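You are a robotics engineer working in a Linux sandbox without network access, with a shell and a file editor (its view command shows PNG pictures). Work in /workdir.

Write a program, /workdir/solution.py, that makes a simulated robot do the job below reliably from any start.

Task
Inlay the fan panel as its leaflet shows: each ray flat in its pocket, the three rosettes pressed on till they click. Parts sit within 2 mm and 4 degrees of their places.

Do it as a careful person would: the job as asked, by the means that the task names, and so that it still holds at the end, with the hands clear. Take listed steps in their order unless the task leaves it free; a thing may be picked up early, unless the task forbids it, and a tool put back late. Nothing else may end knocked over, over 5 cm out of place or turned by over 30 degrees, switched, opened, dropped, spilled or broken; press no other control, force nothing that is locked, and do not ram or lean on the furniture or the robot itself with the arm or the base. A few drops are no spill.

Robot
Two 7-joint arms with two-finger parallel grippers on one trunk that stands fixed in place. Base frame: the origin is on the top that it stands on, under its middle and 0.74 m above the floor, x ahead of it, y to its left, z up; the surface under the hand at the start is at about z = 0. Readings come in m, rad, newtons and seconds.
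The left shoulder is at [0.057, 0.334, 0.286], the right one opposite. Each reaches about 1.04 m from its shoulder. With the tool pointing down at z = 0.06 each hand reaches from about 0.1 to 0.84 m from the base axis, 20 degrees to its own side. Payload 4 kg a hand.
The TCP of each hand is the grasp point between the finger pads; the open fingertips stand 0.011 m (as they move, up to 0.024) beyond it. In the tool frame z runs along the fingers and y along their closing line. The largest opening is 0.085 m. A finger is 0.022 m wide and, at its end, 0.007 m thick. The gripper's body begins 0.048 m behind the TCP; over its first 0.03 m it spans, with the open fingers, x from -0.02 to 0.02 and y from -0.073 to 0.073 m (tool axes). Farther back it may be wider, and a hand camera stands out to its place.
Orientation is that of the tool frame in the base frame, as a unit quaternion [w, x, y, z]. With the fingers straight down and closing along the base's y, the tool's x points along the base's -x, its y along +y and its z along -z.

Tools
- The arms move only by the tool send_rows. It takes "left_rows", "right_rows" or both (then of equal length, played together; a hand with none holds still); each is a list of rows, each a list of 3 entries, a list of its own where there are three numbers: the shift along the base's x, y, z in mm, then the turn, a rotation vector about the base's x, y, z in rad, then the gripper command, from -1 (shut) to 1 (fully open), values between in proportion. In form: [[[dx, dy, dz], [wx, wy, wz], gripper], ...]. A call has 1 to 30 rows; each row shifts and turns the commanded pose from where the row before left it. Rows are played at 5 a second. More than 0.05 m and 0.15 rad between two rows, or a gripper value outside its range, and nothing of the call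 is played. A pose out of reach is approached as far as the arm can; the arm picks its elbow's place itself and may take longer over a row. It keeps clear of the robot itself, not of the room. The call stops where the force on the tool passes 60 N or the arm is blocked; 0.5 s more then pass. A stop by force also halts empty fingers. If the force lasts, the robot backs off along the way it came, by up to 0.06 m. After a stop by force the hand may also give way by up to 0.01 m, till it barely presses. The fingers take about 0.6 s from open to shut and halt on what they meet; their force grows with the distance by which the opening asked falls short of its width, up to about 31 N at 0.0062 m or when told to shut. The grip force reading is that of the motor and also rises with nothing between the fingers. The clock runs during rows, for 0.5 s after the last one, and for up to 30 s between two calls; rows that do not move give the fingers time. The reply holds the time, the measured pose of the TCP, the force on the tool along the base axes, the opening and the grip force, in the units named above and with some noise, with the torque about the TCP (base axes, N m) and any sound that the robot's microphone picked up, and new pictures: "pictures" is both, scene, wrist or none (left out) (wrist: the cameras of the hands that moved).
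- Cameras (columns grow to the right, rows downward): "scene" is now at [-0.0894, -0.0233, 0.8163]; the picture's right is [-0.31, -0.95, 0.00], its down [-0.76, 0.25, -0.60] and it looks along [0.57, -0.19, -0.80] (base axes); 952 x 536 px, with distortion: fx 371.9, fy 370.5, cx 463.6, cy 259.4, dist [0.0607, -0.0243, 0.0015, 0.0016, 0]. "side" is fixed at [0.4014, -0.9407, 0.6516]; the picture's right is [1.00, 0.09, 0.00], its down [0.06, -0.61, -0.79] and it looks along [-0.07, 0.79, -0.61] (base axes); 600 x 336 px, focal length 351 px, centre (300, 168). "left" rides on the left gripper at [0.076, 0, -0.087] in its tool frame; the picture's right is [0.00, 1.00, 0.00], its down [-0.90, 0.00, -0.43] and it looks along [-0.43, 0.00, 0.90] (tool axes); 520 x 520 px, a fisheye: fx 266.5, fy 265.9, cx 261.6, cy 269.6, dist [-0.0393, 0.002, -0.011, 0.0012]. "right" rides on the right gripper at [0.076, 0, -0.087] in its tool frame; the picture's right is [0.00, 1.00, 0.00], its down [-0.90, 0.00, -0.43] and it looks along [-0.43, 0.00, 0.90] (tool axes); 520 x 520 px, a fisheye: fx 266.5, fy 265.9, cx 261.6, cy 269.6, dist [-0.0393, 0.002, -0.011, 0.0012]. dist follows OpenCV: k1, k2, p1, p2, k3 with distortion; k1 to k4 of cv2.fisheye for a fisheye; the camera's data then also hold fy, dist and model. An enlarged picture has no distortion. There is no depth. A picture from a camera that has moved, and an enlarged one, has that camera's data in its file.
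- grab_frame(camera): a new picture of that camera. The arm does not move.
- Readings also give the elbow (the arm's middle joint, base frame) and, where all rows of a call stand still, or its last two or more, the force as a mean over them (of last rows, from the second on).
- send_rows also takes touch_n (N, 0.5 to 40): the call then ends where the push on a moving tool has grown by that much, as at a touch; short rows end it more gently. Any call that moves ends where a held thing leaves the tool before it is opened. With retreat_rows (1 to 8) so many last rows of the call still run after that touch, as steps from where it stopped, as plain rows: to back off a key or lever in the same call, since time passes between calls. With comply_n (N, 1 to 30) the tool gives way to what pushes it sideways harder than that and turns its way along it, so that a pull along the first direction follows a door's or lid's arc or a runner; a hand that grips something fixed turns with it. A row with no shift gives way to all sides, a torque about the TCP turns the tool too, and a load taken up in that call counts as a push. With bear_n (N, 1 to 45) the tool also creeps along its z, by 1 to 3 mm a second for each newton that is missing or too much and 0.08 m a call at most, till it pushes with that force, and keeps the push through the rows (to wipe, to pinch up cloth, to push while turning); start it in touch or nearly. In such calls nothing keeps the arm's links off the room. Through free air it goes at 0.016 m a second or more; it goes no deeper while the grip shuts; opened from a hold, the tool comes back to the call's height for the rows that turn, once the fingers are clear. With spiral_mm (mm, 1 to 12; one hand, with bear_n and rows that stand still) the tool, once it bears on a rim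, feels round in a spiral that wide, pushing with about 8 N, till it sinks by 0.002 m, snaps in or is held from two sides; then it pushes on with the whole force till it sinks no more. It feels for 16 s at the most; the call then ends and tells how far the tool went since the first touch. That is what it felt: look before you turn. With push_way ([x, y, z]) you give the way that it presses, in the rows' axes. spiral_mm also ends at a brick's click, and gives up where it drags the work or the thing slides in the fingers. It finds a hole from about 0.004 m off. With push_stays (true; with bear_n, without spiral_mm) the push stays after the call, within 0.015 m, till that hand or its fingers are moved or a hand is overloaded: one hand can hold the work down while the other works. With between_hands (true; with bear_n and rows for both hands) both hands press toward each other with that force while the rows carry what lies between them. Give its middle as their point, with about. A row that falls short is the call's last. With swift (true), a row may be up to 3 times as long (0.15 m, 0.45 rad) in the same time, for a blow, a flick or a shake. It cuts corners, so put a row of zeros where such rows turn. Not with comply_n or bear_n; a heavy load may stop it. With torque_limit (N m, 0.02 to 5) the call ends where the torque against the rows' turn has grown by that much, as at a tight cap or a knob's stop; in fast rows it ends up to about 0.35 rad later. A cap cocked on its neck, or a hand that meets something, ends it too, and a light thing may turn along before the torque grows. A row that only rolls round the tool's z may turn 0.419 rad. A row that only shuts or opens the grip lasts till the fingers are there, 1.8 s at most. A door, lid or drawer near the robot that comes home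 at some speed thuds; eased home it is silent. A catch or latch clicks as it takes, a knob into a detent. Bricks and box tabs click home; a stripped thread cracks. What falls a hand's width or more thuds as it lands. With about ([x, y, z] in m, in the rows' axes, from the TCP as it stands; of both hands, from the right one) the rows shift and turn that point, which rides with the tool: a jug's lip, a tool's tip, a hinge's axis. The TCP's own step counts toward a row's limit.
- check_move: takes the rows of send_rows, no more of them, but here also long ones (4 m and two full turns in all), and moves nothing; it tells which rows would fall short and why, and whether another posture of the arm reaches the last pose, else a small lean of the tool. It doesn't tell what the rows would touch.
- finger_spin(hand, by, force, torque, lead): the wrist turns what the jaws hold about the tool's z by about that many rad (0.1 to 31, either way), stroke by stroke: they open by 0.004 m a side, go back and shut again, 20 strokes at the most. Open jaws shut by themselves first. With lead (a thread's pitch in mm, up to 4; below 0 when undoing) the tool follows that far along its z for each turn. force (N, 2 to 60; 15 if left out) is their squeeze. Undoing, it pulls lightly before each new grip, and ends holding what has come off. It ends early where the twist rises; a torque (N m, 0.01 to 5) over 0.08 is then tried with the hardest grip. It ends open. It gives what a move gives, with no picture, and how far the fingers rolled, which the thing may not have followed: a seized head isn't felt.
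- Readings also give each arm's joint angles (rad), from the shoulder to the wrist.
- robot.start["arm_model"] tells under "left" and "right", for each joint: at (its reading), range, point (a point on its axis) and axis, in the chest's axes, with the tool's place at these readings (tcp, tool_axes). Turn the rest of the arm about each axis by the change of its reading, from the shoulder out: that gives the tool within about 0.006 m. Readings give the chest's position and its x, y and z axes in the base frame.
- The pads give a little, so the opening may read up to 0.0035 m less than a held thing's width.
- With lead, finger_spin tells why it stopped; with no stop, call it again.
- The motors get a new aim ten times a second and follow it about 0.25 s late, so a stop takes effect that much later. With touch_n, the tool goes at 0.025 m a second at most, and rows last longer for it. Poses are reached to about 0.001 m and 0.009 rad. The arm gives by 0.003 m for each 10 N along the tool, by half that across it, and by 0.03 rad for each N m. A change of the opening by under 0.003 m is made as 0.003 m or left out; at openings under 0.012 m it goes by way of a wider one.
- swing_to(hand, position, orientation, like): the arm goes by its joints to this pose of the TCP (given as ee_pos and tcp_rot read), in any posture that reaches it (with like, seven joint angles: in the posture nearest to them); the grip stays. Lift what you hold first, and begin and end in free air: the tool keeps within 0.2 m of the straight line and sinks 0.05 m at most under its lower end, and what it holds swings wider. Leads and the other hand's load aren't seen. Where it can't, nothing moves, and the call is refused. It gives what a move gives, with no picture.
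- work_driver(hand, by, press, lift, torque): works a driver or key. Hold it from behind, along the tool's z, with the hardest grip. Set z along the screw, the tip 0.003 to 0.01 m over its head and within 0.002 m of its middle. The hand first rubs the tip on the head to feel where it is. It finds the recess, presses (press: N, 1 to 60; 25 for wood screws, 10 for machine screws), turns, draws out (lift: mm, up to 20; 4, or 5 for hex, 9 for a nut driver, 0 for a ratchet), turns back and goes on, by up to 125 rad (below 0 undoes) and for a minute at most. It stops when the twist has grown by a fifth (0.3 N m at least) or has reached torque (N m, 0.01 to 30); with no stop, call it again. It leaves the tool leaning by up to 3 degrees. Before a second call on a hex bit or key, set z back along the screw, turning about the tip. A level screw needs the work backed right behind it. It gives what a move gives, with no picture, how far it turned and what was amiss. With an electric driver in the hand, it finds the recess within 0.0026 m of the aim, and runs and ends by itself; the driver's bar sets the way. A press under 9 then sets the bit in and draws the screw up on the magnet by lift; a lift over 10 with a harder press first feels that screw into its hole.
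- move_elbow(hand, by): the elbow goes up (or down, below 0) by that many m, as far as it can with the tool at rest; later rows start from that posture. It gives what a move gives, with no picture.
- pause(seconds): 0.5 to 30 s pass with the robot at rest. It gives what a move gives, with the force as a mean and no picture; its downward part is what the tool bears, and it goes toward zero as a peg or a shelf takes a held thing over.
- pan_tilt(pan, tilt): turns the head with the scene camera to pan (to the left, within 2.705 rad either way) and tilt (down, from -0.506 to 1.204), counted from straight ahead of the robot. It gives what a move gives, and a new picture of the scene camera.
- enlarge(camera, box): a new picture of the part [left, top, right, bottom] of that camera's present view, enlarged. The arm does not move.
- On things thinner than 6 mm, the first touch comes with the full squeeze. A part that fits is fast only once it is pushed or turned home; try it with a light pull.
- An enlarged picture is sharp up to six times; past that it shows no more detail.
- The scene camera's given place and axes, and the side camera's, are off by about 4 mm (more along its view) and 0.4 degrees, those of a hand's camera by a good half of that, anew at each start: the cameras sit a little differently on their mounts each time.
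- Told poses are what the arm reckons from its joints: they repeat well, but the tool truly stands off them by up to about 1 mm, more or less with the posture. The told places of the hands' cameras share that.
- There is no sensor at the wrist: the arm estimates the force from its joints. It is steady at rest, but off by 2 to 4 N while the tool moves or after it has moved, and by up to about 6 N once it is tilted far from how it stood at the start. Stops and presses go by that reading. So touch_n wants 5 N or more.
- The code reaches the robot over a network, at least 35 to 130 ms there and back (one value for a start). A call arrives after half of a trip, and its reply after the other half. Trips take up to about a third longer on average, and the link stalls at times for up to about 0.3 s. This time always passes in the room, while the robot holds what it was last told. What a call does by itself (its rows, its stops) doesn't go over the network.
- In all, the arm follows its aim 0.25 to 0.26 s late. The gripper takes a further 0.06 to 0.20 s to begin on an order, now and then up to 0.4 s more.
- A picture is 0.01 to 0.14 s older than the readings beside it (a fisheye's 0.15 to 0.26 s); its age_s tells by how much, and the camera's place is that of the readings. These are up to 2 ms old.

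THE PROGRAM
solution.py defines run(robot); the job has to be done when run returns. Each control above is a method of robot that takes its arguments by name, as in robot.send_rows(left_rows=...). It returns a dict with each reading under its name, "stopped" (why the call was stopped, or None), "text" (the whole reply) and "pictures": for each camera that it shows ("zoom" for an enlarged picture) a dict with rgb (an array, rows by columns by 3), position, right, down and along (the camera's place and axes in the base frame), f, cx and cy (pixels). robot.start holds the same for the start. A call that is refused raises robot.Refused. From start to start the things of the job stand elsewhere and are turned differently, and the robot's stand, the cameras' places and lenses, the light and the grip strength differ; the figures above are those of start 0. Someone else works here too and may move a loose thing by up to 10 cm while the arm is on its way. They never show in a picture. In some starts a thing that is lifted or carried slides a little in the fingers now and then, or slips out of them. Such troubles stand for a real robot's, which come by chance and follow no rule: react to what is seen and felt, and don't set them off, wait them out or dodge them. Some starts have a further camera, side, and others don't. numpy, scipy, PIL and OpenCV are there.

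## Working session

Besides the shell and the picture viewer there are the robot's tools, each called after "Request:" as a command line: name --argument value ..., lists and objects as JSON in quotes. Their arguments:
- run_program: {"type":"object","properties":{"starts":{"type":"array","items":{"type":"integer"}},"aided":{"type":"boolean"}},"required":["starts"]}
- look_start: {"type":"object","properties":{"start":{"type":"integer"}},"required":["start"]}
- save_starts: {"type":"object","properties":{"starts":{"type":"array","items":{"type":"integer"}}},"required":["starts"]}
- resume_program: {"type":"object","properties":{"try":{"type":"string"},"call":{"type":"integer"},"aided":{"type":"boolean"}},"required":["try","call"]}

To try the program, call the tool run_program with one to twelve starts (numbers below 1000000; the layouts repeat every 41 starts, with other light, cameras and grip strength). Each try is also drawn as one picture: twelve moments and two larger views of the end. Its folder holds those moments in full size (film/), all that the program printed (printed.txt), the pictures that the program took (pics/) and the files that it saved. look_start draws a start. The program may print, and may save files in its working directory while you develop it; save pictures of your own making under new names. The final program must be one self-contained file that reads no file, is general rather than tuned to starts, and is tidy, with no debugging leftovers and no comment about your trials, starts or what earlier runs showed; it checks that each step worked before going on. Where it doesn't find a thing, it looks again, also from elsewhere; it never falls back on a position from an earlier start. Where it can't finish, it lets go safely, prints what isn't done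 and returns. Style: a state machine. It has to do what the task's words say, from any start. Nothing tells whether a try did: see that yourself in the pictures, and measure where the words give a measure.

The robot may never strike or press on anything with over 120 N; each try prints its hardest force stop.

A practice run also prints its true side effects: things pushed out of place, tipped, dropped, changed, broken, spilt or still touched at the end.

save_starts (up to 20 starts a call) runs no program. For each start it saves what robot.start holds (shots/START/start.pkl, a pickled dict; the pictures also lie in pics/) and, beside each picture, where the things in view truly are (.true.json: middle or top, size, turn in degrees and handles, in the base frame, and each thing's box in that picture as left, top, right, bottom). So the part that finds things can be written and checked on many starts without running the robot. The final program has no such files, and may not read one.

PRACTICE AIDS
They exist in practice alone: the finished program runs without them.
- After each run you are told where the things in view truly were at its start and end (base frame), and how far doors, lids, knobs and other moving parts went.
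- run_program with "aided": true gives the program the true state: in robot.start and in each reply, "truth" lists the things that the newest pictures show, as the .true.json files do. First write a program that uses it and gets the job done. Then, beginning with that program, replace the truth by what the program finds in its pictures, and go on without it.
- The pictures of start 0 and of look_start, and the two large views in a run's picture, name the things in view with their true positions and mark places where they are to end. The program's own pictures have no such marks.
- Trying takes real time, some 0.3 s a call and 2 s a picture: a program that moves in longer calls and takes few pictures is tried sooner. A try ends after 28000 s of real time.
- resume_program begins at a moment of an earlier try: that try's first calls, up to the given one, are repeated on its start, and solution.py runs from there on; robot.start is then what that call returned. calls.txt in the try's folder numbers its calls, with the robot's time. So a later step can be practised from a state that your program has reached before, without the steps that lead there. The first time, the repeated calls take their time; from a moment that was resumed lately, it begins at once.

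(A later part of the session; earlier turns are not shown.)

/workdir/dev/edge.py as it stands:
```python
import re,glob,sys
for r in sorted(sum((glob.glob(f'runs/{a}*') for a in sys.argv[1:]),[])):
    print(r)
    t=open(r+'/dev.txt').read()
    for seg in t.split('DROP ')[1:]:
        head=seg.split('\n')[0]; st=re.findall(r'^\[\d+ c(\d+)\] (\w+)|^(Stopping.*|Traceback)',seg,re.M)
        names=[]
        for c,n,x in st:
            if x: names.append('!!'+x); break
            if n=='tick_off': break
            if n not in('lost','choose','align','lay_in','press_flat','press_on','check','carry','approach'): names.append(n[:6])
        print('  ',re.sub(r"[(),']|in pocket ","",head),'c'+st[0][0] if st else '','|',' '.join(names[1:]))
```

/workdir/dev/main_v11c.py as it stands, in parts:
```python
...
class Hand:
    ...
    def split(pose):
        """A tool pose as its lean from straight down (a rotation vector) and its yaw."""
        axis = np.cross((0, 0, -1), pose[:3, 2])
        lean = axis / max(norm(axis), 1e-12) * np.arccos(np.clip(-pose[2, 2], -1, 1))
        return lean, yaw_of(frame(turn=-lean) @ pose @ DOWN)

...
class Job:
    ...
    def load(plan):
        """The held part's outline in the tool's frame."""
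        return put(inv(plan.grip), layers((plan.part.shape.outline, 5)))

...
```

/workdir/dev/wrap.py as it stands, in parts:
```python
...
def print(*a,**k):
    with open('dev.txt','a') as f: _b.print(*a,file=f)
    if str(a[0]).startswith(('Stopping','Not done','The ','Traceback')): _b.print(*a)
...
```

View /workdir/runs/062_start235/film/11_484s.png

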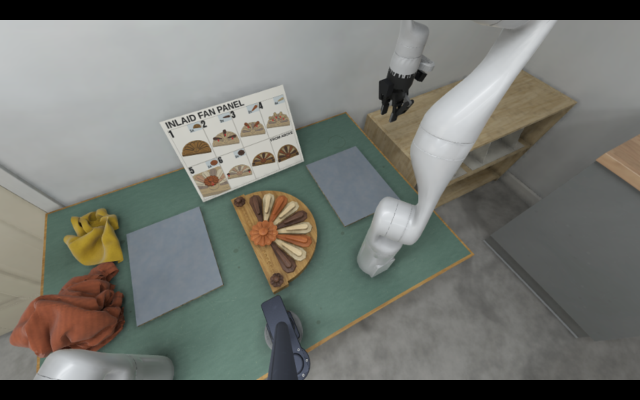

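```bash
cd /workdir && cat > dev/e062.txt <<'EOF'
224:P 330 -96 -91;w 289 3 32 79;l 364 -63 32 19;c 347 -33 32 39;l 362 -131 32 -21;w 369 -97 32 -1;l 317 -182 32 -61;c 344 -161 32 -41;l 321 -10 32 59;w 284 -193 32 -81;L 269 -95 43 29;S 239 -253 39 -46;S 245 63 39 -1
225:P 251 -2 96;w 305 -95 32 -94;l 223 -40 32 -154;c 230 60 32 146;l 215 28 32 166;w 284 100 32 106;l 272 -87 32 -114;c 243 -68 32 -134;l 254 85 32 126;w 213 -6 32 -174;L 312 4 43 -24;S 356 -150 39 -84;S 322 164 39 6
226:P 305 -97 -90;w 344 -98 32 0;l 337 -131 32 -20;c 320 -33 32 40;l 337 -63 32 20;w 261 -196 32 -80;l 293 -184 32 -60;c 320 -162 32 -40;l 293 -11 32 60;w 261 1 32 80;L 244 -98 43 -90;S 217 -256 39 135;S 217 60 39 -180
227:P 327 -40 -91;w 365 -40 32 -1;l 359 -74 32 -21;c 343 25 32 39;l 317 47 32 59;w 281 -137 32 -81;l 314 -126 32 -61;c 341 -104 32 -41;l 359 -6 32 20;w 284 59 32 79;L 265 -39 43 90;S 236 -196 39 -91;S 241 120 39 -91
228:P 292 2 5;w 394 -34 32 15;l 380 -2 32 35;c 227 12 32 134;l 256 32 32 115;w 289 40 32 95;l 207 -16 32 155;c 355 23 32 55;l 324 38 32 75;w 198 -50 32 175;L 297 -59 43 95;S 457 -73 39 -130;S 142 -98 39 -85
229:P 264 -63 -177;w 266 -101 32 -87;l 350 -47 32 -27;c 201 -82 32 -127;l 177 -57 32 -147;w 164 -25 32 -167;l 300 -94 32 -67;c 329 -75 32 -46;l 232 -98 32 -107;w 360 -14 32 -6;L 260 -2 43 34;S 101 15 39 -87;S 416 34 39 93
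230:P 328 -41 -88;w 367 -40 32 3;l 363 -74 32 -17;c 341 24 32 43;l 313 45 32 63;w 289 -141 32 -77;l 321 -128 32 -58;c 346 -105 32 -38;l 360 -6 32 23;w 280 55 32 82;L 267 -44 43 -147;S 233 113 39 -42;S 247 -203 39 93
231:P 290 -7 -160;w 182 0 32 -149;l 205 -26 32 -130;c 355 2 32 -30;l 367 34 32 -10;w 303 -43 32 -70;l 269 -49 32 -90;c 235 -43 32 -110;l 333 -25 32 -50;w 367 69 32 10;L 268 51 43 140;S 407 131 39 -25;S 111 21 39 155
232:P 323 51 -90;w 361 51 32 0;l 355 17 32 -20;c 338 -13 32 -40;l 312 137 32 60;w 278 -47 32 -80;l 311 -35 32 -60;c 338 115 32 40;l 356 85 32 20;w 279 149 32 80;L 261 51 43 -180;S 235 209 39 -46;S 234 -107 39 135
233:P 317 -49 -94;w 355 -52 32 -5;l 347 -86 32 -25;c 337 13 32 36;l 352 -18 32 15;w 265 -143 32 -85;l 299 -135 32 -64;c 327 -114 32 -45;l 313 38 32 56;w 281 53 32 76;L 256 -44 43 26;S 241 115 39 175;S 217 -200 39 130
234:P 272 -25 15;w 188 -92 32 -175;l 359 -14 32 44;c 330 6 32 65;l 297 15 32 85;w 262 13 32 105;l 191 -57 32 164;c 206 -26 32 144;l 231 -1 32 125;w 378 -42 32 25;L 287 -84 43 74;S 447 -70 39 -121;S 141 -150 39 14
235:P 294 -115 -178;w 390 -68 32 -7;l 207 -108 32 -148;c 358 -128 32 -47;l 261 -149 32 -107;w 194 -75 32 -168;l 329 -147 32 -68;c 230 -133 32 -128;l 380 -100 32 -28;w 295 -154 32 -88;L 291 -54 43 -28;S 448 -20 39 -133;S 132 -34 39 137
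EOF
cat > dev/chk.py <<'EOF'
import numpy as np, sys
from scipy.optimize import least_squares
WOODS="wlclwlclw"
def misses(rows,px,py,pa,mid):
    pa=np.radians(pa); R=np.array([[np.cos(pa),-np.sin(pa)],[np.sin(pa),np.cos(pa)]])
    hub=np.array([px,py])-R@(0,mid); out=[];ang=[];used=set();ok=True
    for kind,x,y,z,a in rows:
        p=R.T@(np.array([float(x),float(y)])-hub); a=float(a)-np.degrees(pa); z=float(z)
        if kind in "wlc":
            k=int(round((np.degrees(np.arctan2(p[1],p[0]))-10)/20)); t=np.radians(10+20*k)
            d=p-99.7*np.array([np.cos(t),np.sin(t)]); e=(a-10-20*k+180)%360-180; ok&=WOODS[k]==kind and z==32; used.add(k)
        elif kind=="L": d=p; e=(a+15)%30-15; ok&=z==43; used.add("L")
        else: d=p-(158*np.sign(p[0]),-27); e=(a+22.5)%45-22.5; ok&=z==39; used.add("S%d"%(p[0]>0))
        out.append(d); ang.append(e)
    return np.array(out),np.array(ang),ok and len(used)==12
data=[(l.split(":")[0],[r.split() for r in l.split(":")[1].strip().split(";")]) for l in sys.stdin if l.strip()]
print("mean offset along the panel for middle 62:",np.mean([misses(r[1:],*map(float,r[0][1:]),62)[0].mean(0) for _,r in data],0))
for name,rows in data:
    p0=np.array(rows[0][1:],float)
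    s=least_squares(lambda v:misses(rows[1:],*(p0+v),61.5)[0].ravel(),np.zeros(3),bounds=(-.5,.5))
    d,a,ok=misses(rows[1:],*(p0+s.x),61.5)
    print(name,"ok" if ok else "WRONG","panel within its rounding by",s.x.round(2),"worst %.1f mm %.1f deg"%(np.hypot(*d.T).max(),abs(a).max()))
EOF
python3 dev/chk.py < dev/e062.txt; grep -h -A12 'fan panel"' shots/0/pics/*scene*.true.json | head -40
```

```text
mean offset along the panel for middle 62: [0.12708278 0.83077953]
224 ok panel within its rounding by [ 0.5  -0.38 -0.21] worst 0.7 mm 0.2 deg
225 ok panel within its rounding by [ 0.03 -0.35  0.12] worst 0.6 mm 0.1 deg
226 ok panel within its rounding by [ 0.15 -0.5   0.06] worst 0.8 mm 0.1 deg
227 ok panel within its rounding by [-0.1   0.47  0.12] worst 0.7 mm 0.9 deg
228 ok panel within its rounding by [ 0.37  0.5  -0.38] worst 0.7 mm 0.6 deg
229 ok panel within its rounding by [ 0.07 -0.5   0.37] worst 0.7 mm 0.6 deg
230 ok panel within its rounding by [ 0.5  -0.21  0.5 ] worst 0.9 mm 0.5 deg
231 ok panel within its rounding by [-0.17  0.15  0.41] worst 0.6 mm 0.6 deg
232 ok panel within its rounding by [-0.01 -0.06 -0.18] worst 0.7 mm 0.8 deg
233 ok panel within its rounding by [ 0.26 -0.17 -0.5 ] worst 0.8 mm 0.5 deg
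234 ok panel within its rounding by [-0.15  0.5  -0.43] worst 1.0 mm 0.6 deg
235 ok panel within its rounding by [-0.33 -0.5   0.38] worst 0.8 mm 0.6 deg
{"time_s": 0.0, "things": [{"name": "fan panel", "centre": [0.322, -0.054, 0.021], "size": [0.368, 0.226, 0.042], "yaw": -87.0, "tilt": 0, "foot_top_z": [0.0, 0.042], "box": [346, 283, 513, 405]}, {"name": "walnut ray", "centre": [0.355, 0.24, 0.021], "size": [0.125, 0.044, 0.023], "yaw": -90.0, "tilt": 0, "foot_top_z": [0.009, 0.032], "box": [259, 338, 319, 364]}, {"name": "lime ray", "centre": [0.245, -0.333, 0.021], "size": [0.125, 0.044, 0.023], "yaw": 90.0, "tilt": 0, "foot_top_z": [0.009, 0.032], "box": [518, 313, 566, 336]}, {"name": "cherry ray", "centre": [0.216, 0.217, 0.021], "size": [0.125, 0.044, 0.023], "yaw": -108.0, "tilt": 0, "foot_top_z": [0.009, 0.032], "box": [272, 398, 336, 423]}, {"name": "lime ray", "centre": [0.415, 0.24, 0.021], "size": [0.125, 0.044, 0.023], "yaw": 90.0, "tilt": 0, "foot_top_z": [0.009, 0.032], "box": [259, 320, 317, 344]}, {"name": "walnut ray", "centre": [0.528, -0.365, 0.018], "size": [0.125, 0.044, 0.023], "yaw": -157.0, "tilt": 7, "foot_top_z": [-0.001, 0.038], "box": [494, 223, 528, 249]}, {"name": "lime ray", "centre": [0.408, -0.493, 0.021], "size": [0.125, 0.044, 0.023], "yaw": 58.0, "tilt": 0, "foot_top_z": [0.009, 0.032], "box": [546, 245, 594, 261]}, {"name": "cherry ray", "centre": [0.315, -0.333, 0.021], "size": [0.125, 0.044, 0.023], "yaw": -90.0, "tilt": 0, "foot_top_z": [0.009, 0.032], "box": [507, 286, 553, 307]}, {"name": "lime ray", "centre": [0.295, 0.24, 0.021], "size": [0.125, 0.044, 0.023], "yaw": 90.0, "tilt": 0, "foot_top_z": [0.009, 0.032], "box": [259, 366, 321, 394]}, {"name": "walnut ray", "centre": [0.475, 0.24, 0.021], "size": [0.125, 0.044, 0.023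], "yaw": -90.0, "tilt": 0, "foot_top_z": [0.009, 0.032], "box": [259, 295, 315, 318]}, {"name": "large rosette", "centre": [0.201, -0.472, 0.02], "size": [0.091, 0.091, 0.023], "yaw": 111.0, "tilt": 0, "foot_top_z": [0.009, 0.032], "box": [583, 305, 618, 329]}, {"name": "small rosette", "centre": [0.255, 0.36, 0.02], "size": [0.041, 0.041, 0.023], "yaw": -90.0, "tilt": 0, "foot_top_z": [0.009, 0.032], "box": [217, 405, 242, 428]}, {"name": "small rosette", "centre": [0.381, 0.357, 0.02], "size": [0.041, 0.041, 0.023], "yaw": 141.0, "tilt": 0, "foot_top_z": [0.009, 0.032], "box": [223, 350, 245, 368]}, {"name": "fan panel leaflet", "centre": [0.62, -0.05, 0.133], "size": [0.42, 0.193, 0.265], "yaw": -90.0, "tilt": 0, "foot_top_z": [0.0, 0.265], "box": [278, 146, 475, 286]}, {"name": "ray board", "centre": [0.355, 0.285, 0.005], "size": [0.24, 0.31, 0.009], "yaw": -90.0, "tilt": 0, "foot_top_z": [0.0, 0.009], "box": [203, 289, 333, 454]}, {"name": "duster", "centre": [0.557, 0.492, 0.018], "corners": [[0.468, 0.537, 0.001], [0.424, 0.424, 0.001], [0.648, 0.46, 0.01], [0.64, 0.544, 0.014]], "top_z": 0.055, "own_corners": [[0.616, 0.549, 0.003], [0.659, 0.472, 0.007], [0.42, 0.44, 0.001], [0.588, 0.565, 0.009]], "lies_open": 0.31, "box": [133, 275, 208, 357]}]}
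```

```bash
cd /workdir && cat > dev/leafs.py <<'EOF'
import json,glob,cv2,numpy as np
tiles=[]
for s in range(41):
    f=glob.glob(f'shots/{s}/pics/*scene.png')[0]
    im=cv2.imread(f); cam=json.load(open(f.replace('.png','.json'))); tr=json.load(open(f.replace('.png','.true.json')))
    t=[t for t in tr['things'] if 'leaflet' in t['name']]
    if not t: tiles.append(np.zeros((150,210,3),np.uint8)); continue
    l,tp,r,b=t[0]['box']
    c=cv2.resize(im[max(tp,0):b,max(l,0):r],(210,150),interpolation=cv2.INTER_CUBIC)
    cv2.putText(c,str(s),(2,14),0,0.5,(0,0,255),1); tiles.append(c)
tiles.append(np.zeros_like(tiles[0]))
cv2.imwrite('v.png',np.vstack([np.hstack(tiles[i:i+7]) for i in range(0,42,7)]))
EOF
python3 dev/leafs.py; python3 dev/edge.py 061_start162 061_start163
```

```text
runs/061_start162
   walnut ray 9 at -2 lands 14 [0.346 0.176 0.035] 108.0 18 c46 | grasp
   walnut ray 1 at 26 lands 14 [0.346 0.177 0.035] 109.0 17 c68 | grasp
   walnut ray 5 at 4 lands 45 [0.433 -0.11 0.012] -117.0 180 c151 | grasp tip look_a rescue look_a grasp
   cherry ray 7 at 14 lands 31 [0.291 -0.188 0.018] -24.0 171 c233 | grasp tip look_a rescue look_a grasp
   cherry ray 3 at 3 lands 17 [0.257 0.216 0.035] -94.0 15 c318 | grasp
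   lime ray 8 at 4 lands 26 [0.354 0.188 0.012] -22.0 136 c361 | rescue look_a grasp
   lime ray 2 at 26 lands 28 [0.38 -0.142 0.012] -114.0 0 c427 | grasp
   lime ray 4 at 24 lands 33 [0.295 0.22 0.032] 44.0 12 c466 | grasp
   lime ray 6 at 19 lands 29 [0.31 0.212 0.03] 17.0 9 c484 | grasp
   large rosette at 5 lands 15 [0.284 -0.172 0.032] -37.0 28 c548 | grasp
   right small rosette at 20 lands 15 [0.325 0.192 0.023] -162.0 62 c592 | look_a look_a grasp
runs/061_start163
   walnut ray 1 at -4 lands -20 [0.34 -0.004 0.039] -77.0 0 c43 | grasp
   walnut ray 9 at 17 lands 22 [0.351 0.038 0.033] 47.0 13 c84 | grasp
   walnut ray 5 at -12 lands 18 [0.449 -0.262 0.032] -17.0 21 c127 | grasp
   cherry ray 3 at -6 lands 35 [0.204 -0.005 0.026] -45.0 20 c175 | grasp
   cherry ray 7 at -11 lands -75 [0.366 -0.216 0.032] -41.0 0 c219 | grasp
   lime ray 8 at 29 lands 32 [0.319 0.055 0.032] 59.0 12 c263 | grasp
   lime ray 6 at -6 lands 20 [0.313 0.044 0.031] 42.0 165 c279 | grasp tip look_a rescue look_a grasp
   lime ray 2 at 1 lands 71 [0.465 -0.325 0.016] -132.0 6 c390 | look_a grasp
   lime ray 4 at 7 lands 26 [0.265 -0.36 0.017] 3.0 76 c438 | rescue look_a grasp
   large rosette at 19 lands 3 [0.314 -0.329 0.039] 59.0 28 c508 | grasp
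   left small rosette at 26 lands 23 [0.267 0.056 0.018] 117.0 21 c551 | grasp tip look_a grasp tip look_a grasp tip look_a grasp tip look_a grasp tip look_a grasp !!Stopping (skipped): the left small rosette won't go home
   right small rosette at 11 lands 6 [0.255 0.04 0.039] -89.0 3 c679 | grasp
```

View /workdir/v.png

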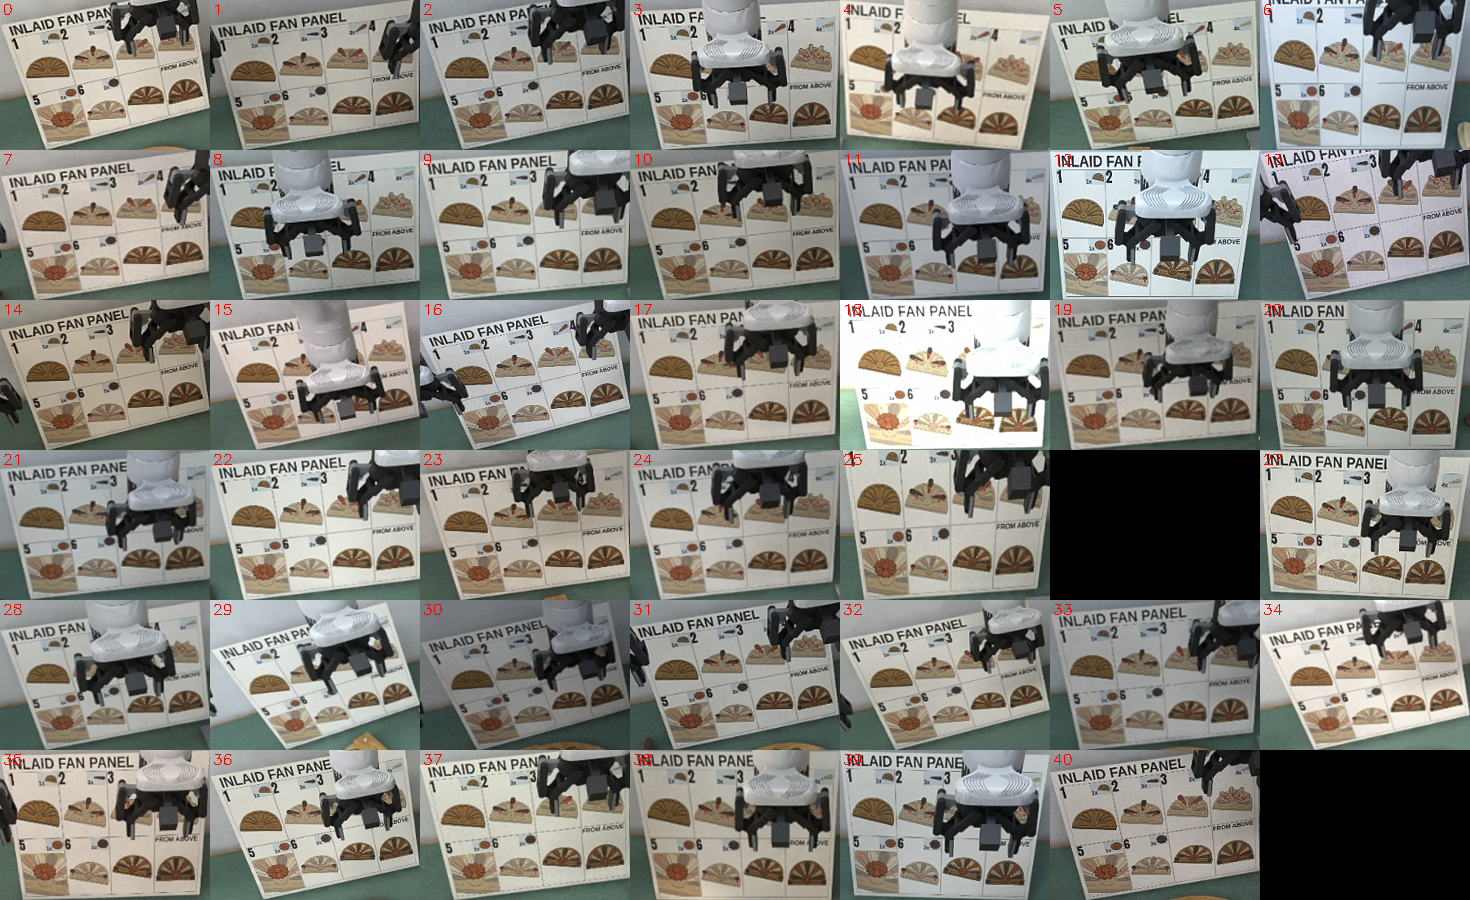

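```bash
cd /workdir && awk '/DROP right small/{f=1} f' runs/061_start162/dev.txt | cut -c1-190 | head -120
```

```text
DROP right small rosette at 20 ('lands 15', [0.325, 0.192, 0.023], -162.0, 62)
[953 c592] lost 
[953 c592] look_around 
    #273 parts [('ws', 320, 183, 0.76), ('ws', 255, 409, 0.88)]
[955 c594] choose 
[955 c595] approach left right small rosette cost 59 from [320. 183.   6.] lean 25
    #274 small rosette sup 0.14 moved [-2.9, -1.9, 3.5, 0.0, 0.1, 1.7] at [318.6 176.8   0.8] yaw 30.7 tilt 0.1 w 37.6
        truth-est [ 2.8 12.3  0.8] yaw -162.0 tilt 62
    #275 small rosette sup 0.16 moved [2.0, 4.0, 4.9, 6.9, 6.9, -5.4] at [319.7 185.   12.3] yaw 27.4 tilt 30.6 w 37.6
        truth-est [ 3.  11.7  8.5] yaw -162.0 tilt 62
    #276 small rosette sup 0.13 moved [4.0, 8.0, -3.1, 31.6, -8.8, -11.5] at [322.  184.9  25. ] yaw 33.2 tilt 156.2 w 37.6
        truth-est [-3.1  9.8  6.7] yaw -162.0 tilt 62
    #277 small rosette sup 0.19 moved [-1.3, 3.6, 0.2, -25.7, -4.3, 4.3] at [317.  182.4  19.4] yaw 98.7 tilt 105.3 w 37.6
        truth-est [-2.2 10.   6.8] yaw -162.0 tilt 62
    #278 small rosette sup 0.17 moved [-8.4, 2.1, -0.2, 17.9, 4.0, -4.0] at [318.3 181.2  23.5] yaw -146.1 tilt 129.0 w 37.6
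    #279 small rosette sup 0.17 moved [-2.4, -8.6, -10.7, 9.6, 12.4, -1.5] at [321.8 169.3  29.5] yaw -56.3 tilt 128.1 w 37.6
    #280 small rosette sup 0.19 moved [-0.5, -4.3, -4.4, -27.3, 9.4, 11.5] at [323.1 173.6  22.9] yaw 14.4 tilt 155.5 w 37.6
    #281 small rosette sup 0.18 moved [7.3, -6.9, -28.6, 38.1, -2.4, 0.7] at [341.9 173.9  42.2] yaw 107.7 tilt 99.2 w 37.6
    #282 small rosette sup 0.44 moved [2.5, 3.9, 0.1, 34.4, 0.5, 7.2] at [322.2 185.4  18.7] yaw -161.7 tilt 118.2 w 37.6
    #283 small rosette sup 0.45 moved [1.4, 0.9, -1.0, -10.6, 2.6, -12.2] at [322.2 185.4  18.7] yaw -36.3 tilt 118.1 w 37.6
        truth-est [0.7 0.9 1.2] yaw -162.0 tilt 62
    #284 small rosette sup 0.63 moved [-0.1, 0.1, -0.1, -0.0, -0.1, 0.2] at [320.7 181.7  16.4] yaw -36.1 tilt 62.0 w 37.6
[960 c597] look_around 
    #285 parts [('ws', 254, 410, 0.9), ('ws', 323, 182, 0.72)]
[972 c599] choose 
[972 c600] approach left right small rosette cost 0 from [323. 182.  32.] lean 16
    #286 small rosette sup 0.16 moved [-1.0, -9.5, -10.2, -0.0, 0.1, 5.6] at [316.8 181.5   2.9] yaw -36.4 tilt 0.1 w 37.2
        truth-est [ 0.1 -0.4 -3.2] yaw -162.0 tilt 62
    #287 small rosette sup 0.30 moved [-0.8, -5.6, 0.8, -19.6, -1.3, 15.3] at [326.4 185.2  35.2] yaw -57.5 tilt 140.8 w 37.2
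        truth-est [1.3 0.1 0.7] yaw -162.0 tilt 62
    #288 small rosette sup 0.24 moved [0.7, -6.1, 2.8, -53.9, -15.9, 9.0] at [320.3 183.   15.9] yaw -27.2 tilt 56.1 w 37.2
    #289 small rosette sup 0.73 moved [-0.5, -4.7, 14.7, -5.6, 19.2, 18.4] at [321.8 186.3  19.8] yaw -36.5 tilt 117.6 w 37.2
    #290 small rosette sup 0.72 moved [2.3, -5.4, 13.8, 10.3, -20.7, -1.6] at [321.8 186.3  19.7] yaw 17.4 tilt 117.6 w 37.2
    #291 small rosette sup 0.25 moved [34.8, -17.9, 16.6, 16.8, 11.0, -10.1] at [301.2 184.2  -5.2] yaw 148.7 tilt 134.9 w 37.2
    #292 small rosette sup 0.17 moved [-12.2, -2.1, -0.8, 10.3, -2.4, -0.3] at [323.1 195.   41. ] yaw -116.2 tilt 118.8 w 37.2
        truth-est [-2.2 -0.9 -9.1] yaw -162.0 tilt 62
    #293 small rosette sup 0.24 moved [1.3, -8.8, -1.5, -8.2, -11.2, -4.3] at [323.6 185.7  40.3] yaw -30.8 tilt 135.6 w 37.2
        truth-est [3.4 3.  6.1] yaw -162.0 tilt 62
    #294 small rosette sup 0.33 moved [-3.0, 4.0, 4.5, 0.3, -20.7, -2.1] at [324.9 182.4  25.8] yaw 50.9 tilt 140.7 w 37.2
        truth-est [1.6 0.3 0. ] yaw -162.0 tilt 62
    #295 small rosette sup 0.33 moved [-1.4, 1.7, 1.5, -3.9, -2.7, -0.8] at [329.3 185.3  30.4] yaw 139.2 tilt 130.6 w 37.2
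    #296 small rosette sup 0.33 moved [-3.0, -3.6, 13.4, 39.1, 30.2, -9.3] at [322.3 187.5  20.6] yaw -84.9 tilt 121.9 w 37.2
        truth-est [ 1.1 -0.   0.2] yaw -162.0 tilt 62
    #297 small rosette sup 0.81 moved [-0.2, 0.1, -0.2, 0.2, 0.1, -0.1] at [320.2 182.6  17.4] yaw -36.7 tilt 62.2 w 37.2
      tone walnut [-0.91  0.05 -0.22]
    #298 small rosette sup 0.14 moved [-11.2, 1.9, -11.0, -0.0, 0.0, 19.5] at [314.8 197.  -11.9] yaw -17.2 tilt 0.0 w 37.2
        truth-est [1.1 0.4 0.7] yaw -162.0 tilt 62
    #299 small rosette sup 0.65 moved [0.0, 0.4, -0.5, 0.5, -0.2, 0.5] at [320.3 182.2  16.8] yaw -36.2 tilt 61.8 w 37.2
    #300 small rosette sup 0.13 moved [-5.3, 1.0, -1.7, 12.2, -7.8, 14.0] at [319.  192.8  -2.6] yaw -23.5 tilt 14.5 w 37.2
        truth-est [6.  7.8 4.5] yaw -162.0 tilt 62
    #301 small rosette sup 0.21 moved [1.8, 7.0, -1.9, -2.9, -9.7, 14.1] at [326.  190.4  25.2] yaw -52.9 tilt 125.7 w 37.2
        truth-est [-4.6 10.6 -4.7] yaw -162.0 tilt 62
    #302 small rosette sup 0.17 moved [-9.7, 16.7, -5.4, 7.3, 11.9, 7.4] at [327.7 188.4  36.6] yaw 41.6 tilt 141.2 w 37.2
        truth-est [-4.7 10.5 -5.3] yaw -162.0 tilt 62
    #303 small rosette sup 0.16 moved [-19.2, -2.0, -4.7, -2.9, 7.4, -21.7] at [323.1 186.1  36.6] yaw 172.8 tilt 135.7 w 37.2
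    #304 small rosette sup 0.20 moved [12.3, 26.7, 12.3, -15.1, 8.7, -17.1] at [308.  197.  -10.7] yaw -103.9 tilt 145.2 w 37.2
        truth-est [ 4.9 -4.  11. ] yaw -162.0 tilt 62
    #305 small rosette sup 0.30 moved [-3.3, -1.0, 1.0, -2.0, -15.0, 19.8] at [317.2 187.1  18.7] yaw -37.5 tilt 125.9 w 37.2
        truth-est [ 0.5  1.  -0.2] yaw -162.0 tilt 62
    #306 small rosette sup 0.43 moved [2.3, -1.7, -6.5, 15.8, 26.8, 5.6] at [324.4 179.6  24.8] yaw 6.8 tilt 98.0 w 37.2
        truth-est [ 1.2 -0.1  1.1] yaw -162.0 tilt 62
    #307 small rosette sup 0.27 moved [5.7, -3.4, -5.8, -35.5, 6.4, -0.8] at [326.3 181.9  26.6] yaw 148.3 tilt 114.3 w 37.2
    #308 small rosette sup 0.19 moved [-4.7, -3.7, 5.6, -24.1, -25.7, -15.5] at [327.8 190.4  10.4] yaw -124.8 tilt 117.1 w 37.2
    #309 small rosette sup 0.43 moved [0.2, 0.1, -0.1, 0.0, -0.0, 0.3] at [321.8 185.8  19.2] yaw -36.4 tilt 118.2 w 37.2
[990 c605] look_around 
    #310 parts []
[1001 c607] choose 
[1001 c608] approach left right small rosette cost 16 from [255. 410.   4.] lean 10
        truth-est [ 0.2  1.6 -0. ] yaw -90.0 tilt 0
    #311 small rosette sup 0.90 moved [-1.7, -1.1, 4.8, -0.1, 0.1, 0.5] at [254.8 408.4   8.5] yaw 44.9 tilt 0.1 w 37.6
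      tone walnut [-0.81  0.04 -0.29]
[1005 c611] grasp 
    send l {'touch_n': 8} -> None [258.  411.2  43.6] F [ 0.2  0.3 -1.7] {}
        truth-est [0.4 1.6 1.3] yaw -90.0 tilt 1
    #312 small rosette sup 0.79 moved [-0.2, -0.9, -1.1, -0.5, -0.2, 0.2] at [255.7 407.4   8.2] yaw 45.0 tilt 0.6 w 18.2
[1010 c615] carry 
        truth-est [0.7 2.9 1. ] yaw -91.0 tilt 1
    #313 small rosette sup 0.89 moved [0.0, -0.4, -0.1, -0.5, 0.1, 0.1] at [ 218.3 -142.1   61.5] yaw 43.7 tilt 0.7 w 18.2
[1016 c617] align 
    #314 panel sup 0.97 [250.4, 15.4, -0.0, -0.0, 0.0, -91.7]
        truth-est [1.1 2.1 0.6] yaw -92.0 tilt 0
    #315 small rosette sup 0.75 moved [-0.2, 0.1, -0.0, -0.2, -0.1, 0.1] at [ 218.9 -142.1   40.9] yaw 43.2 tilt 0.2 w 18.2
    #316 panel sup 0.97 [250.2, 15.4, -0.0, -0.0, 0.0, -91.8]
[1018 c621] press_on 
      move True [ 0.4 -0.4 -0.5] [-0.1  0.1 -0.1] 
    send l {'touch_n': 10} -> None [ 220.9 -139.2   63.1] F [-1.2 -0.5  1.4] {}
      move True [-0.5 -1.   0.9] [-0.2  0.2 -0.1] 
    send l {'bear_n': 14, 'push_way': [0, 0, -1]} -> None [ 221.2 -139.4   62.6] F [-3.1  2.3 14.1] {}
    send l {'bear_n': 18, 'push_way': [0, 0, -1]} -> None [ 220.8 -139.2   61.8] F [-3.5  3.6 18.1] {'heard': 'snap'}
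      move True [ 0.3  0.6 -0.6] [-0.  0.  0.] 
[1032 c630] check 
    #317 panel sup 0.98 [250.5, 15.3, -0.0, 0.0, 0.0, -91.7]
        truth-est [0.5 1.8 0.9] yaw -92.0 tilt 0
    #318 small rosette sup 0.82 moved [-0.9, -0.7, -0.4, -0.0, 0.4, -0.3] at [ 218.4 -142.8   26.6] yaw 43.0 tilt 0.4 w 26.2
[1032 c632] tick_off 
[1032 c632] choose 
[1032 c632] survey leaflet [530.26   9.06   0.  ]
    #319 parts []
    #320 parts [('ws', 321, 179, 0.74)]
    #321 parts []
    #322 parts []
[1060 c645] choose 
[1065 c648] approach left left small rosette cost 44 from [321. 179.   9.] lean 26
        truth-est [ 4.8 12.7 -2. ] yaw -162.0 tilt 62
    #323 small rosette sup 0.10 moved [-0.4, -0.2, 4.9, -0.0, -0.0, 1.4] at [320.2 179.3  13.5] yaw -4.5 tilt 0.0 w 37.2
    #324 small rosette sup 0.11 moved [-0.2, -0.1, 11.3, -2.1, -3.5, 7.9] at [320.4 179.3  20. ] yaw 2.1 tilt 4.0 w 37.2
    #325 small rosette sup 0.45 moved [1.9, -7.6, 4.9, -7.6, -13.6, -6.5] at [323.2 186.1  19. ] yaw -13.5 tilt 118.6 w 37.2
    #326 small rosette sup 0.21 moved [10.5, -3.0, 6.3, 15.7, 3.9, 3.4] at [320.3 188.1  16.6] yaw 70.1 tilt 141.5 w 37.2
    #327 small rosette sup 0.18 moved [-14.2, -3.7, -5.8, -25.2, -1.6, 14.0] at [318.4 176.   42.9] yaw 152.9 tilt 119.6 w 37.2
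    #328 small rosette sup 0.16 moved [-11.2, -14.4, -13.2, 8.3, 4.7, -23.8] at [317.9 174.3  50.4] yaw -69.4 tilt 123.2 w 37.2
    #329 small rosette sup 0.19 moved [0.5, 11.6, 12.1, 20.2, 0.1, 24.2] at [320.7 175.7  11.5] yaw -17.7 tilt 108.3 w 37.2
    #330 small rosette sup 0.18 moved [11.9, -6.4, -9.5, 13.9, -23.6, 9.2] at [327.1 177.6  44.1] yaw 82.5 tilt 127.4 w 37.2
    #331 small rosette sup 0.20 moved [15.4, 0.8, -14.2, 10.6, 5.2, -15.1] at [328.4 179.4  48.9] yaw -159.4 tilt 123.5 w 37.2
    #332 small rosette sup 0.47 moved [-7.6, -2.6, 5.5, 17.1, 20.6, 13.1] at [323.2 186.   19. ] yaw -81.7 tilt 118.5 w 37.2
        truth-est [-0.3  0.2  0.8] yaw -162.0 tilt 62
    #333 small rosette sup 0.80 moved [-0.1, -0.0, -0.1, -0.1, -0.2, 0.1] at [321.7 182.3  16.8] yaw -81.3 tilt 61.8 w 37.2
      tone walnut [-0.72  0.03 -0.27]
        truth-est [ 3.3 -0.6 10.9] yaw -162.0 tilt 62
    #334 small rosette sup 0.15 moved [-4.4, -1.8, 2.0, -0.0, -0.0, 26.7] at [321.7 192.6   0.6] yaw -54.6 tilt 0.0 w 37.2
        truth-est [0.9 0.5 0.8] yaw -162.0 tilt 62
```

```bash
cd /workdir && awk '/DROP left small/{f=1} f' runs/061_start163/dev.txt | cut -c1-190 | head -70; cat dev/show.py
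```

```text
DROP left small rosette at 26 ('lands 23', [0.267, 0.056, 0.018], 117.0, 21)
[830 c551] lost 
[830 c551] look_around 
    #286 parts [('ws', 254, 261, 0.94), ('ws', 266, 59, 0.95)]
[832 c553] choose 
[832 c554] approach left left small rosette cost 18 from [266.  59.   3.] lean 0
        truth-est [ 1.5 -3.4  2.2] yaw 117.0 tilt 21
    #287 small rosette sup 0.33 moved [-0.5, 0.4, 1.1, 0.0, -0.0, -0.5] at [265.5  59.4   4.3] yaw 26.2 tilt 0.0 w 37.2
        truth-est [1.2 0.4 0.6] yaw 117.0 tilt 21
    #288 small rosette sup 0.86 moved [-0.2, 0.4, 3.4, 18.4, -8.6, -1.3] at [265.8  59.6   6.7] yaw 24.0 tilt 20.3 w 37.2
    #289 small rosette sup 0.27 moved [3.2, -14.5, 5.4, 29.0, -13.2, -13.6] at [264.2  70.3   7.9] yaw 29.5 tilt 151.3 w 37.2
    #290 small rosette sup 0.31 moved [18.6, -10.8, 6.3, 13.1, 12.0, 4.5] at [254.7  68.9   2.4] yaw 106.8 tilt 145.8 w 37.2
    #291 small rosette sup 0.81 moved [6.6, -0.5, 11.5, -14.1, 41.6, 8.9] at [265.4  58.4  10.4] yaw -156.5 tilt 160.9 w 37.2
    #292 small rosette sup 0.82 moved [4.4, 5.0, 11.5, -26.1, 21.1, 3.7] at [265.4  58.5  10.3] yaw -63.6 tilt 160.8 w 37.2
    #293 small rosette sup 0.83 moved [-0.8, 6.3, 11.4, -33.7, 8.1, -2.7] at [265.8  58.2  10.7] yaw 24.2 tilt 160.0 w 37.2
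    #294 small rosette sup 0.68 moved [-5.3, 4.7, 13.1, -31.7, -10.3, -10.3] at [266.1  58.8   9. ] yaw 118.8 tilt 151.7 w 37.2
    #295 small rosette sup 0.31 moved [-8.4, 3.9, 6.0, -2.7, -5.9, 2.3] at [270.1  65.7  12.4] yaw -156.8 tilt 133.9 w 37.2
    #296 small rosette sup 0.28 moved [-15.9, -8.2, 7.4, 9.7, -16.0, 0.1] at [264.3  71.2   4.7] yaw -60.3 tilt 145.9 w 37.2
    #297 small rosette sup 0.82 moved [-0.3, -0.4, 0.6, -2.1, 1.2, 0.1] at [265.4  58.5  10.4] yaw 23.5 tilt 161.0 w 37.2
      tone walnut [-0.91  0.03 -0.27]
        truth-est [1.4 1.  4.9] yaw 117.0 tilt 21
    #298 small rosette sup 0.11 moved [-1.0, -1.7, 2.0, -0.0, 0.1, -1.9] at [265.6  55.    1.6] yaw 22.2 tilt 0.1 w 37.2
        truth-est [ 0.7 -0.1  0.3] yaw 117.0 tilt 21
    #299 small rosette sup 0.58 moved [0.6, 0.4, 0.0, 0.2, -0.2, 0.0] at [266.2  60.2   6.9] yaw 24.0 tilt 20.6 w 37.2
    #300 small rosette sup 0.29 moved [4.6, -32.5, -0.9, -30.1, 1.6, 10.1] at [259.1  83.2  -6. ] yaw 21.6 tilt 97.9 w 37.2
    #301 small rosette sup 0.24 moved [25.8, -4.1, 2.1, 9.4, 25.0, 7.4] at [255.1  77.6   1.1] yaw 109.8 tilt 149.5 w 37.2
    #302 small rosette sup 0.29 moved [11.0, 19.4, 13.1, 7.4, 17.5, 1.7] at [255.6  73.7   2.3] yaw -159.4 tilt 145.1 w 37.2
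    #303 small rosette sup 0.35 moved [-0.7, 1.9, 14.2, -31.3, 22.5, -0.6] at [265.7  61.9   9.7] yaw -62.0 tilt 165.1 w 37.2
    #304 small rosette sup 0.58 moved [1.0, 1.7, 10.7, -33.1, 7.1, -4.9] at [266.2  58.6  11.1] yaw 23.9 tilt 159.4 w 37.2
    #305 small rosette sup 0.32 moved [3.7, 7.3, 13.9, -35.9, -29.6, -7.5] at [265.5  65.4   8.4] yaw 118.8 tilt 171.0 w 37.2
    #306 small rosette sup 0.22 moved [-12.5, 16.9, 6.5, -3.0, -27.9, -6.4] at [266.8  75.9   5.2] yaw -150.0 tilt 155.3 w 37.2
    #307 small rosette sup 0.26 moved [-32.1, -10.0, -1.8, 9.9, 30.0, 1.1] at [260.5  86.6  -3.3] yaw -22.4 tilt 109.6 w 37.2
    #308 small rosette sup 0.58 moved [-0.0, 0.0, -0.0, -0.1, 0.0, 0.0] at [266.2  58.6  11.1] yaw 24.0 tilt 159.5 w 37.2
      tone walnut [-0.71  0.03 -0.33]
[848 c560] grasp 
    send l {'touch_n': 8} -> stopped in row 3 (left hand): the force on the tool changed by as much as was asked; the commanded pose now li [266.5  42.1  55.2] F [ 2.3 -1.3  0. ] {}
      move False [ 0.2 -6.5 17.4] [-0.   0.1 -0. ] ('to', array([266.,  49.,  38.]), [0.89, 0.733, -0.29, 1.836, 0.407, 0.977, -0.307])
[862 c564] approach left left small rosette cost 0 from [266.  60.   7.] lean 21
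        truth-est [ 1.2 -0.   0.7] yaw 117.0 tilt 21
    #309 small rosette sup 0.14 moved [-1.0, -1.2, 6.0, -0.0, -0.0, 1.5] at [265.8  56.    5.8] yaw 25.4 tilt 0.0 w 37.2
        truth-est [ 1.  -0.3  0.5] yaw 117.0 tilt 21
    #310 small rosette sup 0.57 moved [-0.2, 0.2, -0.2, -0.1, 0.0, -0.0] at [265.9  60.4   6.7] yaw 24.0 tilt 20.5 w 37.2
    #311 small rosette sup 0.28 moved [3.8, -32.7, -1.1, -28.5, 1.7, 10.1] at [258.7  83.7  -5.9] yaw 21.4 tilt 99.5 w 37.2
    #312 small rosette sup 0.23 moved [32.5, -5.1, 3.4, 9.8, -23.5, -16.6] at [254.8  82.7  -3.9] yaw 98.7 tilt 112.6 w 37.2
    #313 small rosette sup 0.29 moved [12.1, 20.3, 13.2, 7.0, 18.0, 1.8] at [255.1  74.7   1.5] yaw -159.5 tilt 145.6 w 37.2
    #314 small rosette sup 0.36 moved [-1.2, 3.0, 15.5, -34.0, 22.8, -0.6] at [265.4  63.6   8.7] yaw -61.6 tilt 166.4 w 37.2
    #315 small rosette sup 0.57 moved [0.3, 2.0, 10.9, -33.2, 6.9, -4.9] at [266.   58.8  11. ] yaw 24.0 tilt 159.5 w 37.2
    #316 small rosette sup 0.31 moved [3.5, 7.3, 14.6, -34.5, -29.9, -8.2] at [265.4  66.    8.1] yaw 119.8 tilt 171.0 w 37.2
    #317 small rosette sup 0.24 moved [-14.1, 18.9, 7.4, -5.2, -24.1, -4.6] at [266.7  78.4   3.6] yaw -152.2 tilt 151.4 w 37.2
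    #318 small rosette sup 0.28 moved [-36.9, -11.6, -1.8, 6.6, 28.3, -4.3] at [259.8  90.5  -6.7] yaw -19.9 tilt 110.4 w 37.2
    #319 small rosette sup 0.57 moved [0.0, -0.0, 0.0, -0.0, -0.1, -0.0] at [266.   58.8  10.9] yaw 24.0 tilt 159.6 w 37.2
      tone walnut [-0.68  0.01 -0.3 ]
[863 c567] tip 
    send l {'touch_n': 10} -> stopped in row 4 (left hand): the force on the tool changed by as much as was asked; the commanded pose now li [283.9  58.5  37.3] F [ 0.1 -1.6  1.2] {}
      move False [-2.2 -0.8  8.6] [ 0.2  0.2 -0. ] ('to', array([286.,  59.,  29.]), [0.853, 0.761, -0.265, 1.862, 0.438, 0.918, -0.284])
[878 c570] look_around 
    #320 parts [('ws', 254, 261, 0.94), ('ws', 264, 58, 0.9)]
[880 c572] choose 
[888 c575] approach right left small rosette cost 18 from [264.  58.   4.] lean 0
        truth-est [ 1.3 -4.6  3. ] yaw 121.0 tilt 20
    #321 small rosette sup 0.38 moved [0.0, 1.8, -0.3, -0.0, 0.0, 1.1] at [262.7  59.6   3.5] yaw 31.8 tilt 0.0 w 37.2
        truth-est [ 0.8 -1.   0.1] yaw 121.0 tilt 20
    #322 small rosette sup 0.84 moved [0.6, 1.8, 3.4, 17.1, -9.6, -1.4] at [263.2  59.8   7.1] yaw 27.9 tilt 19.6 w 37.2
    #323 small rosette sup 0.30 moved [-2.3, -27.1, 7.2, 26.6, 7.1, 8.0] at [252.9  71.6  -2.6] yaw 28.9 tilt 152.9 w 37.2
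    #324 small rosette sup 0.31 moved [17.2, -8.2, 4.5, 14.6, 8.2, 1.6] at [252.   67.5   6.2] yaw 111.1 tilt 144.0 w 37.2
    #325 small rosette sup 0.75 moved [6.3, 1.0, 12.1, -12.9, 40.7, 8.3] at [262.7  58.7  10.8] yaw -152.5 tilt 161.5 w 37.2
    #326 small rosette sup 0.76 moved [3.6, 4.4, 12.5, -26.9, 20.5, 3.5] at [263.1  58.5  11. ] yaw -59.1 tilt 160.8 w 37.2
    #327 small rosette sup 0.82 moved [-0.2, 5.4, 12.5, -35.0, 9.5, -3.0] at [263.1  58.4  11.2] yaw 27.8 tilt 160.5 w 37.2
    #328 small rosette sup 0.62 moved [-4.1, 5.8, 13.7, -31.1, -11.2, -10.2] at [263.4  59.3   9.1] yaw 123.0 tilt 152.5 w 37.2
    #329 small rosette sup 0.32 moved [-6.5, 0.1, 10.9, -26.7, -36.1, -15.3] at [264.8  58.8  11.3] yaw -143.5 tilt 146.4 w 37.2
import sys,glob; sys.path.insert(0,'/workdir')
from tools import *
run=glob.glob(f'runs/{int(sys.argv[1]):03d}_*')[0] if sys.argv[1].isdigit() else sys.argv[1]
ims=[cv2.imread(glob.glob(f'{run}/fit_{int(n):03d}_*')[0])[...,::-1] for n in sys.argv[2:]]
sheet(ims,min(3,len(ims)),'v.png',(520,520),['']*len(ims))
```

```bash
cd /workdir && python3 dev/show.py runs/061_start163 286 288 299 && cp v.png v2.png && python3 dev/show.py runs/061_start162 273 297 333; awk '/DROP right small/{f=1} f' runs/061_start162/dev.txt | grep -E '^\[|send|Stopp|DROP' | cut -c1-150 | tail -n +20 | head -60
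```

```text
[1032 c630] check 
[1032 c632] tick_off 
[1032 c632] choose 
[1032 c632] survey leaflet [530.26   9.06   0.  ]
[1060 c645] choose 
[1065 c648] approach left left small rosette cost 44 from [321. 179.   9.] lean 26
[1084 c653] look_around 
[1096 c655] choose 
[1096 c656] approach left left small rosette cost 0 from [322. 181.  27.] lean 1
[1099 c658] look_around 
[1111 c660] choose 
[1111 c660] survey leaflet [530.26   9.06   0.  ]
[1150 c684] choose 
[1154 c687] approach left left small rosette cost 0 from [181. 653.  29.] lean 19
[1159 c689] look_around 
[1172 c691] choose 
[1172 c691] survey leaflet [530.26   9.06   0.  ]
[1212 c715] choose 
[1217 c718] approach left left small rosette cost 0 from [320. 180.  25.] lean 0
[1221 c720] look_around 
[1233 c722] choose 
[1240 c725] approach right left small rosette cost 3 from [322. 180.  25.] lean 0
[1246 c727] look_around 
[1257 c729] choose 
[1257 c730] approach right left small rosette cost 3 from [319. 182.  25.] lean 0
[1260 c732] look_around 
[1272 c734] choose 
[1272 c735] approach right left small rosette cost 4 from [319. 183.  27.] lean 4
[1279 c737] look_around 
[1293 c739] choose 
[1293 c740] approach right left small rosette cost 3 from [321. 181.  28.] lean 0
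[1296 c742] look_around 
[1309 c744] choose 
[1319 c747] approach left left small rosette cost 5 from [322. 182.  31.] lean 3
[1322 c749] look_around 
[1337 c751] choose 
[1344 c754] approach right left small rosette cost 9 from [322. 181.  28.] lean 3
[1350 c756] look_around 
[1365 c758] choose 
[1375 c761] approach left left small rosette cost 5 from [319. 183.  25.] lean 0
[1378 c763] look_around 
[1391 c765] choose 
[1391 c765] survey leaflet [530.26   9.06   0.  ]
[1426 c789] choose 
[1430 c792] approach left left small rosette cost 36 from [316. 178.  12.] lean 30
[1451 c798] rescue 
    send l {'touch_n': 8} -> stopped in row 4 (left hand): the force on the tool changed by as much as was asked; the commanded pose now li [320.8 172
    send l {'touch_n': 8} -> stopped in row 2 (left hand): the force on the tool changed by as much as was asked; the commanded pose now li [320.8 172
[1469 c804] look_around 
[1471 c806] choose 
[1471 c807] approach left left small rosette cost 8 from [422. 273.   5.] lean 5
Stopping (skipped): the left small rosette won't go home
[1471 c807] choose 
```

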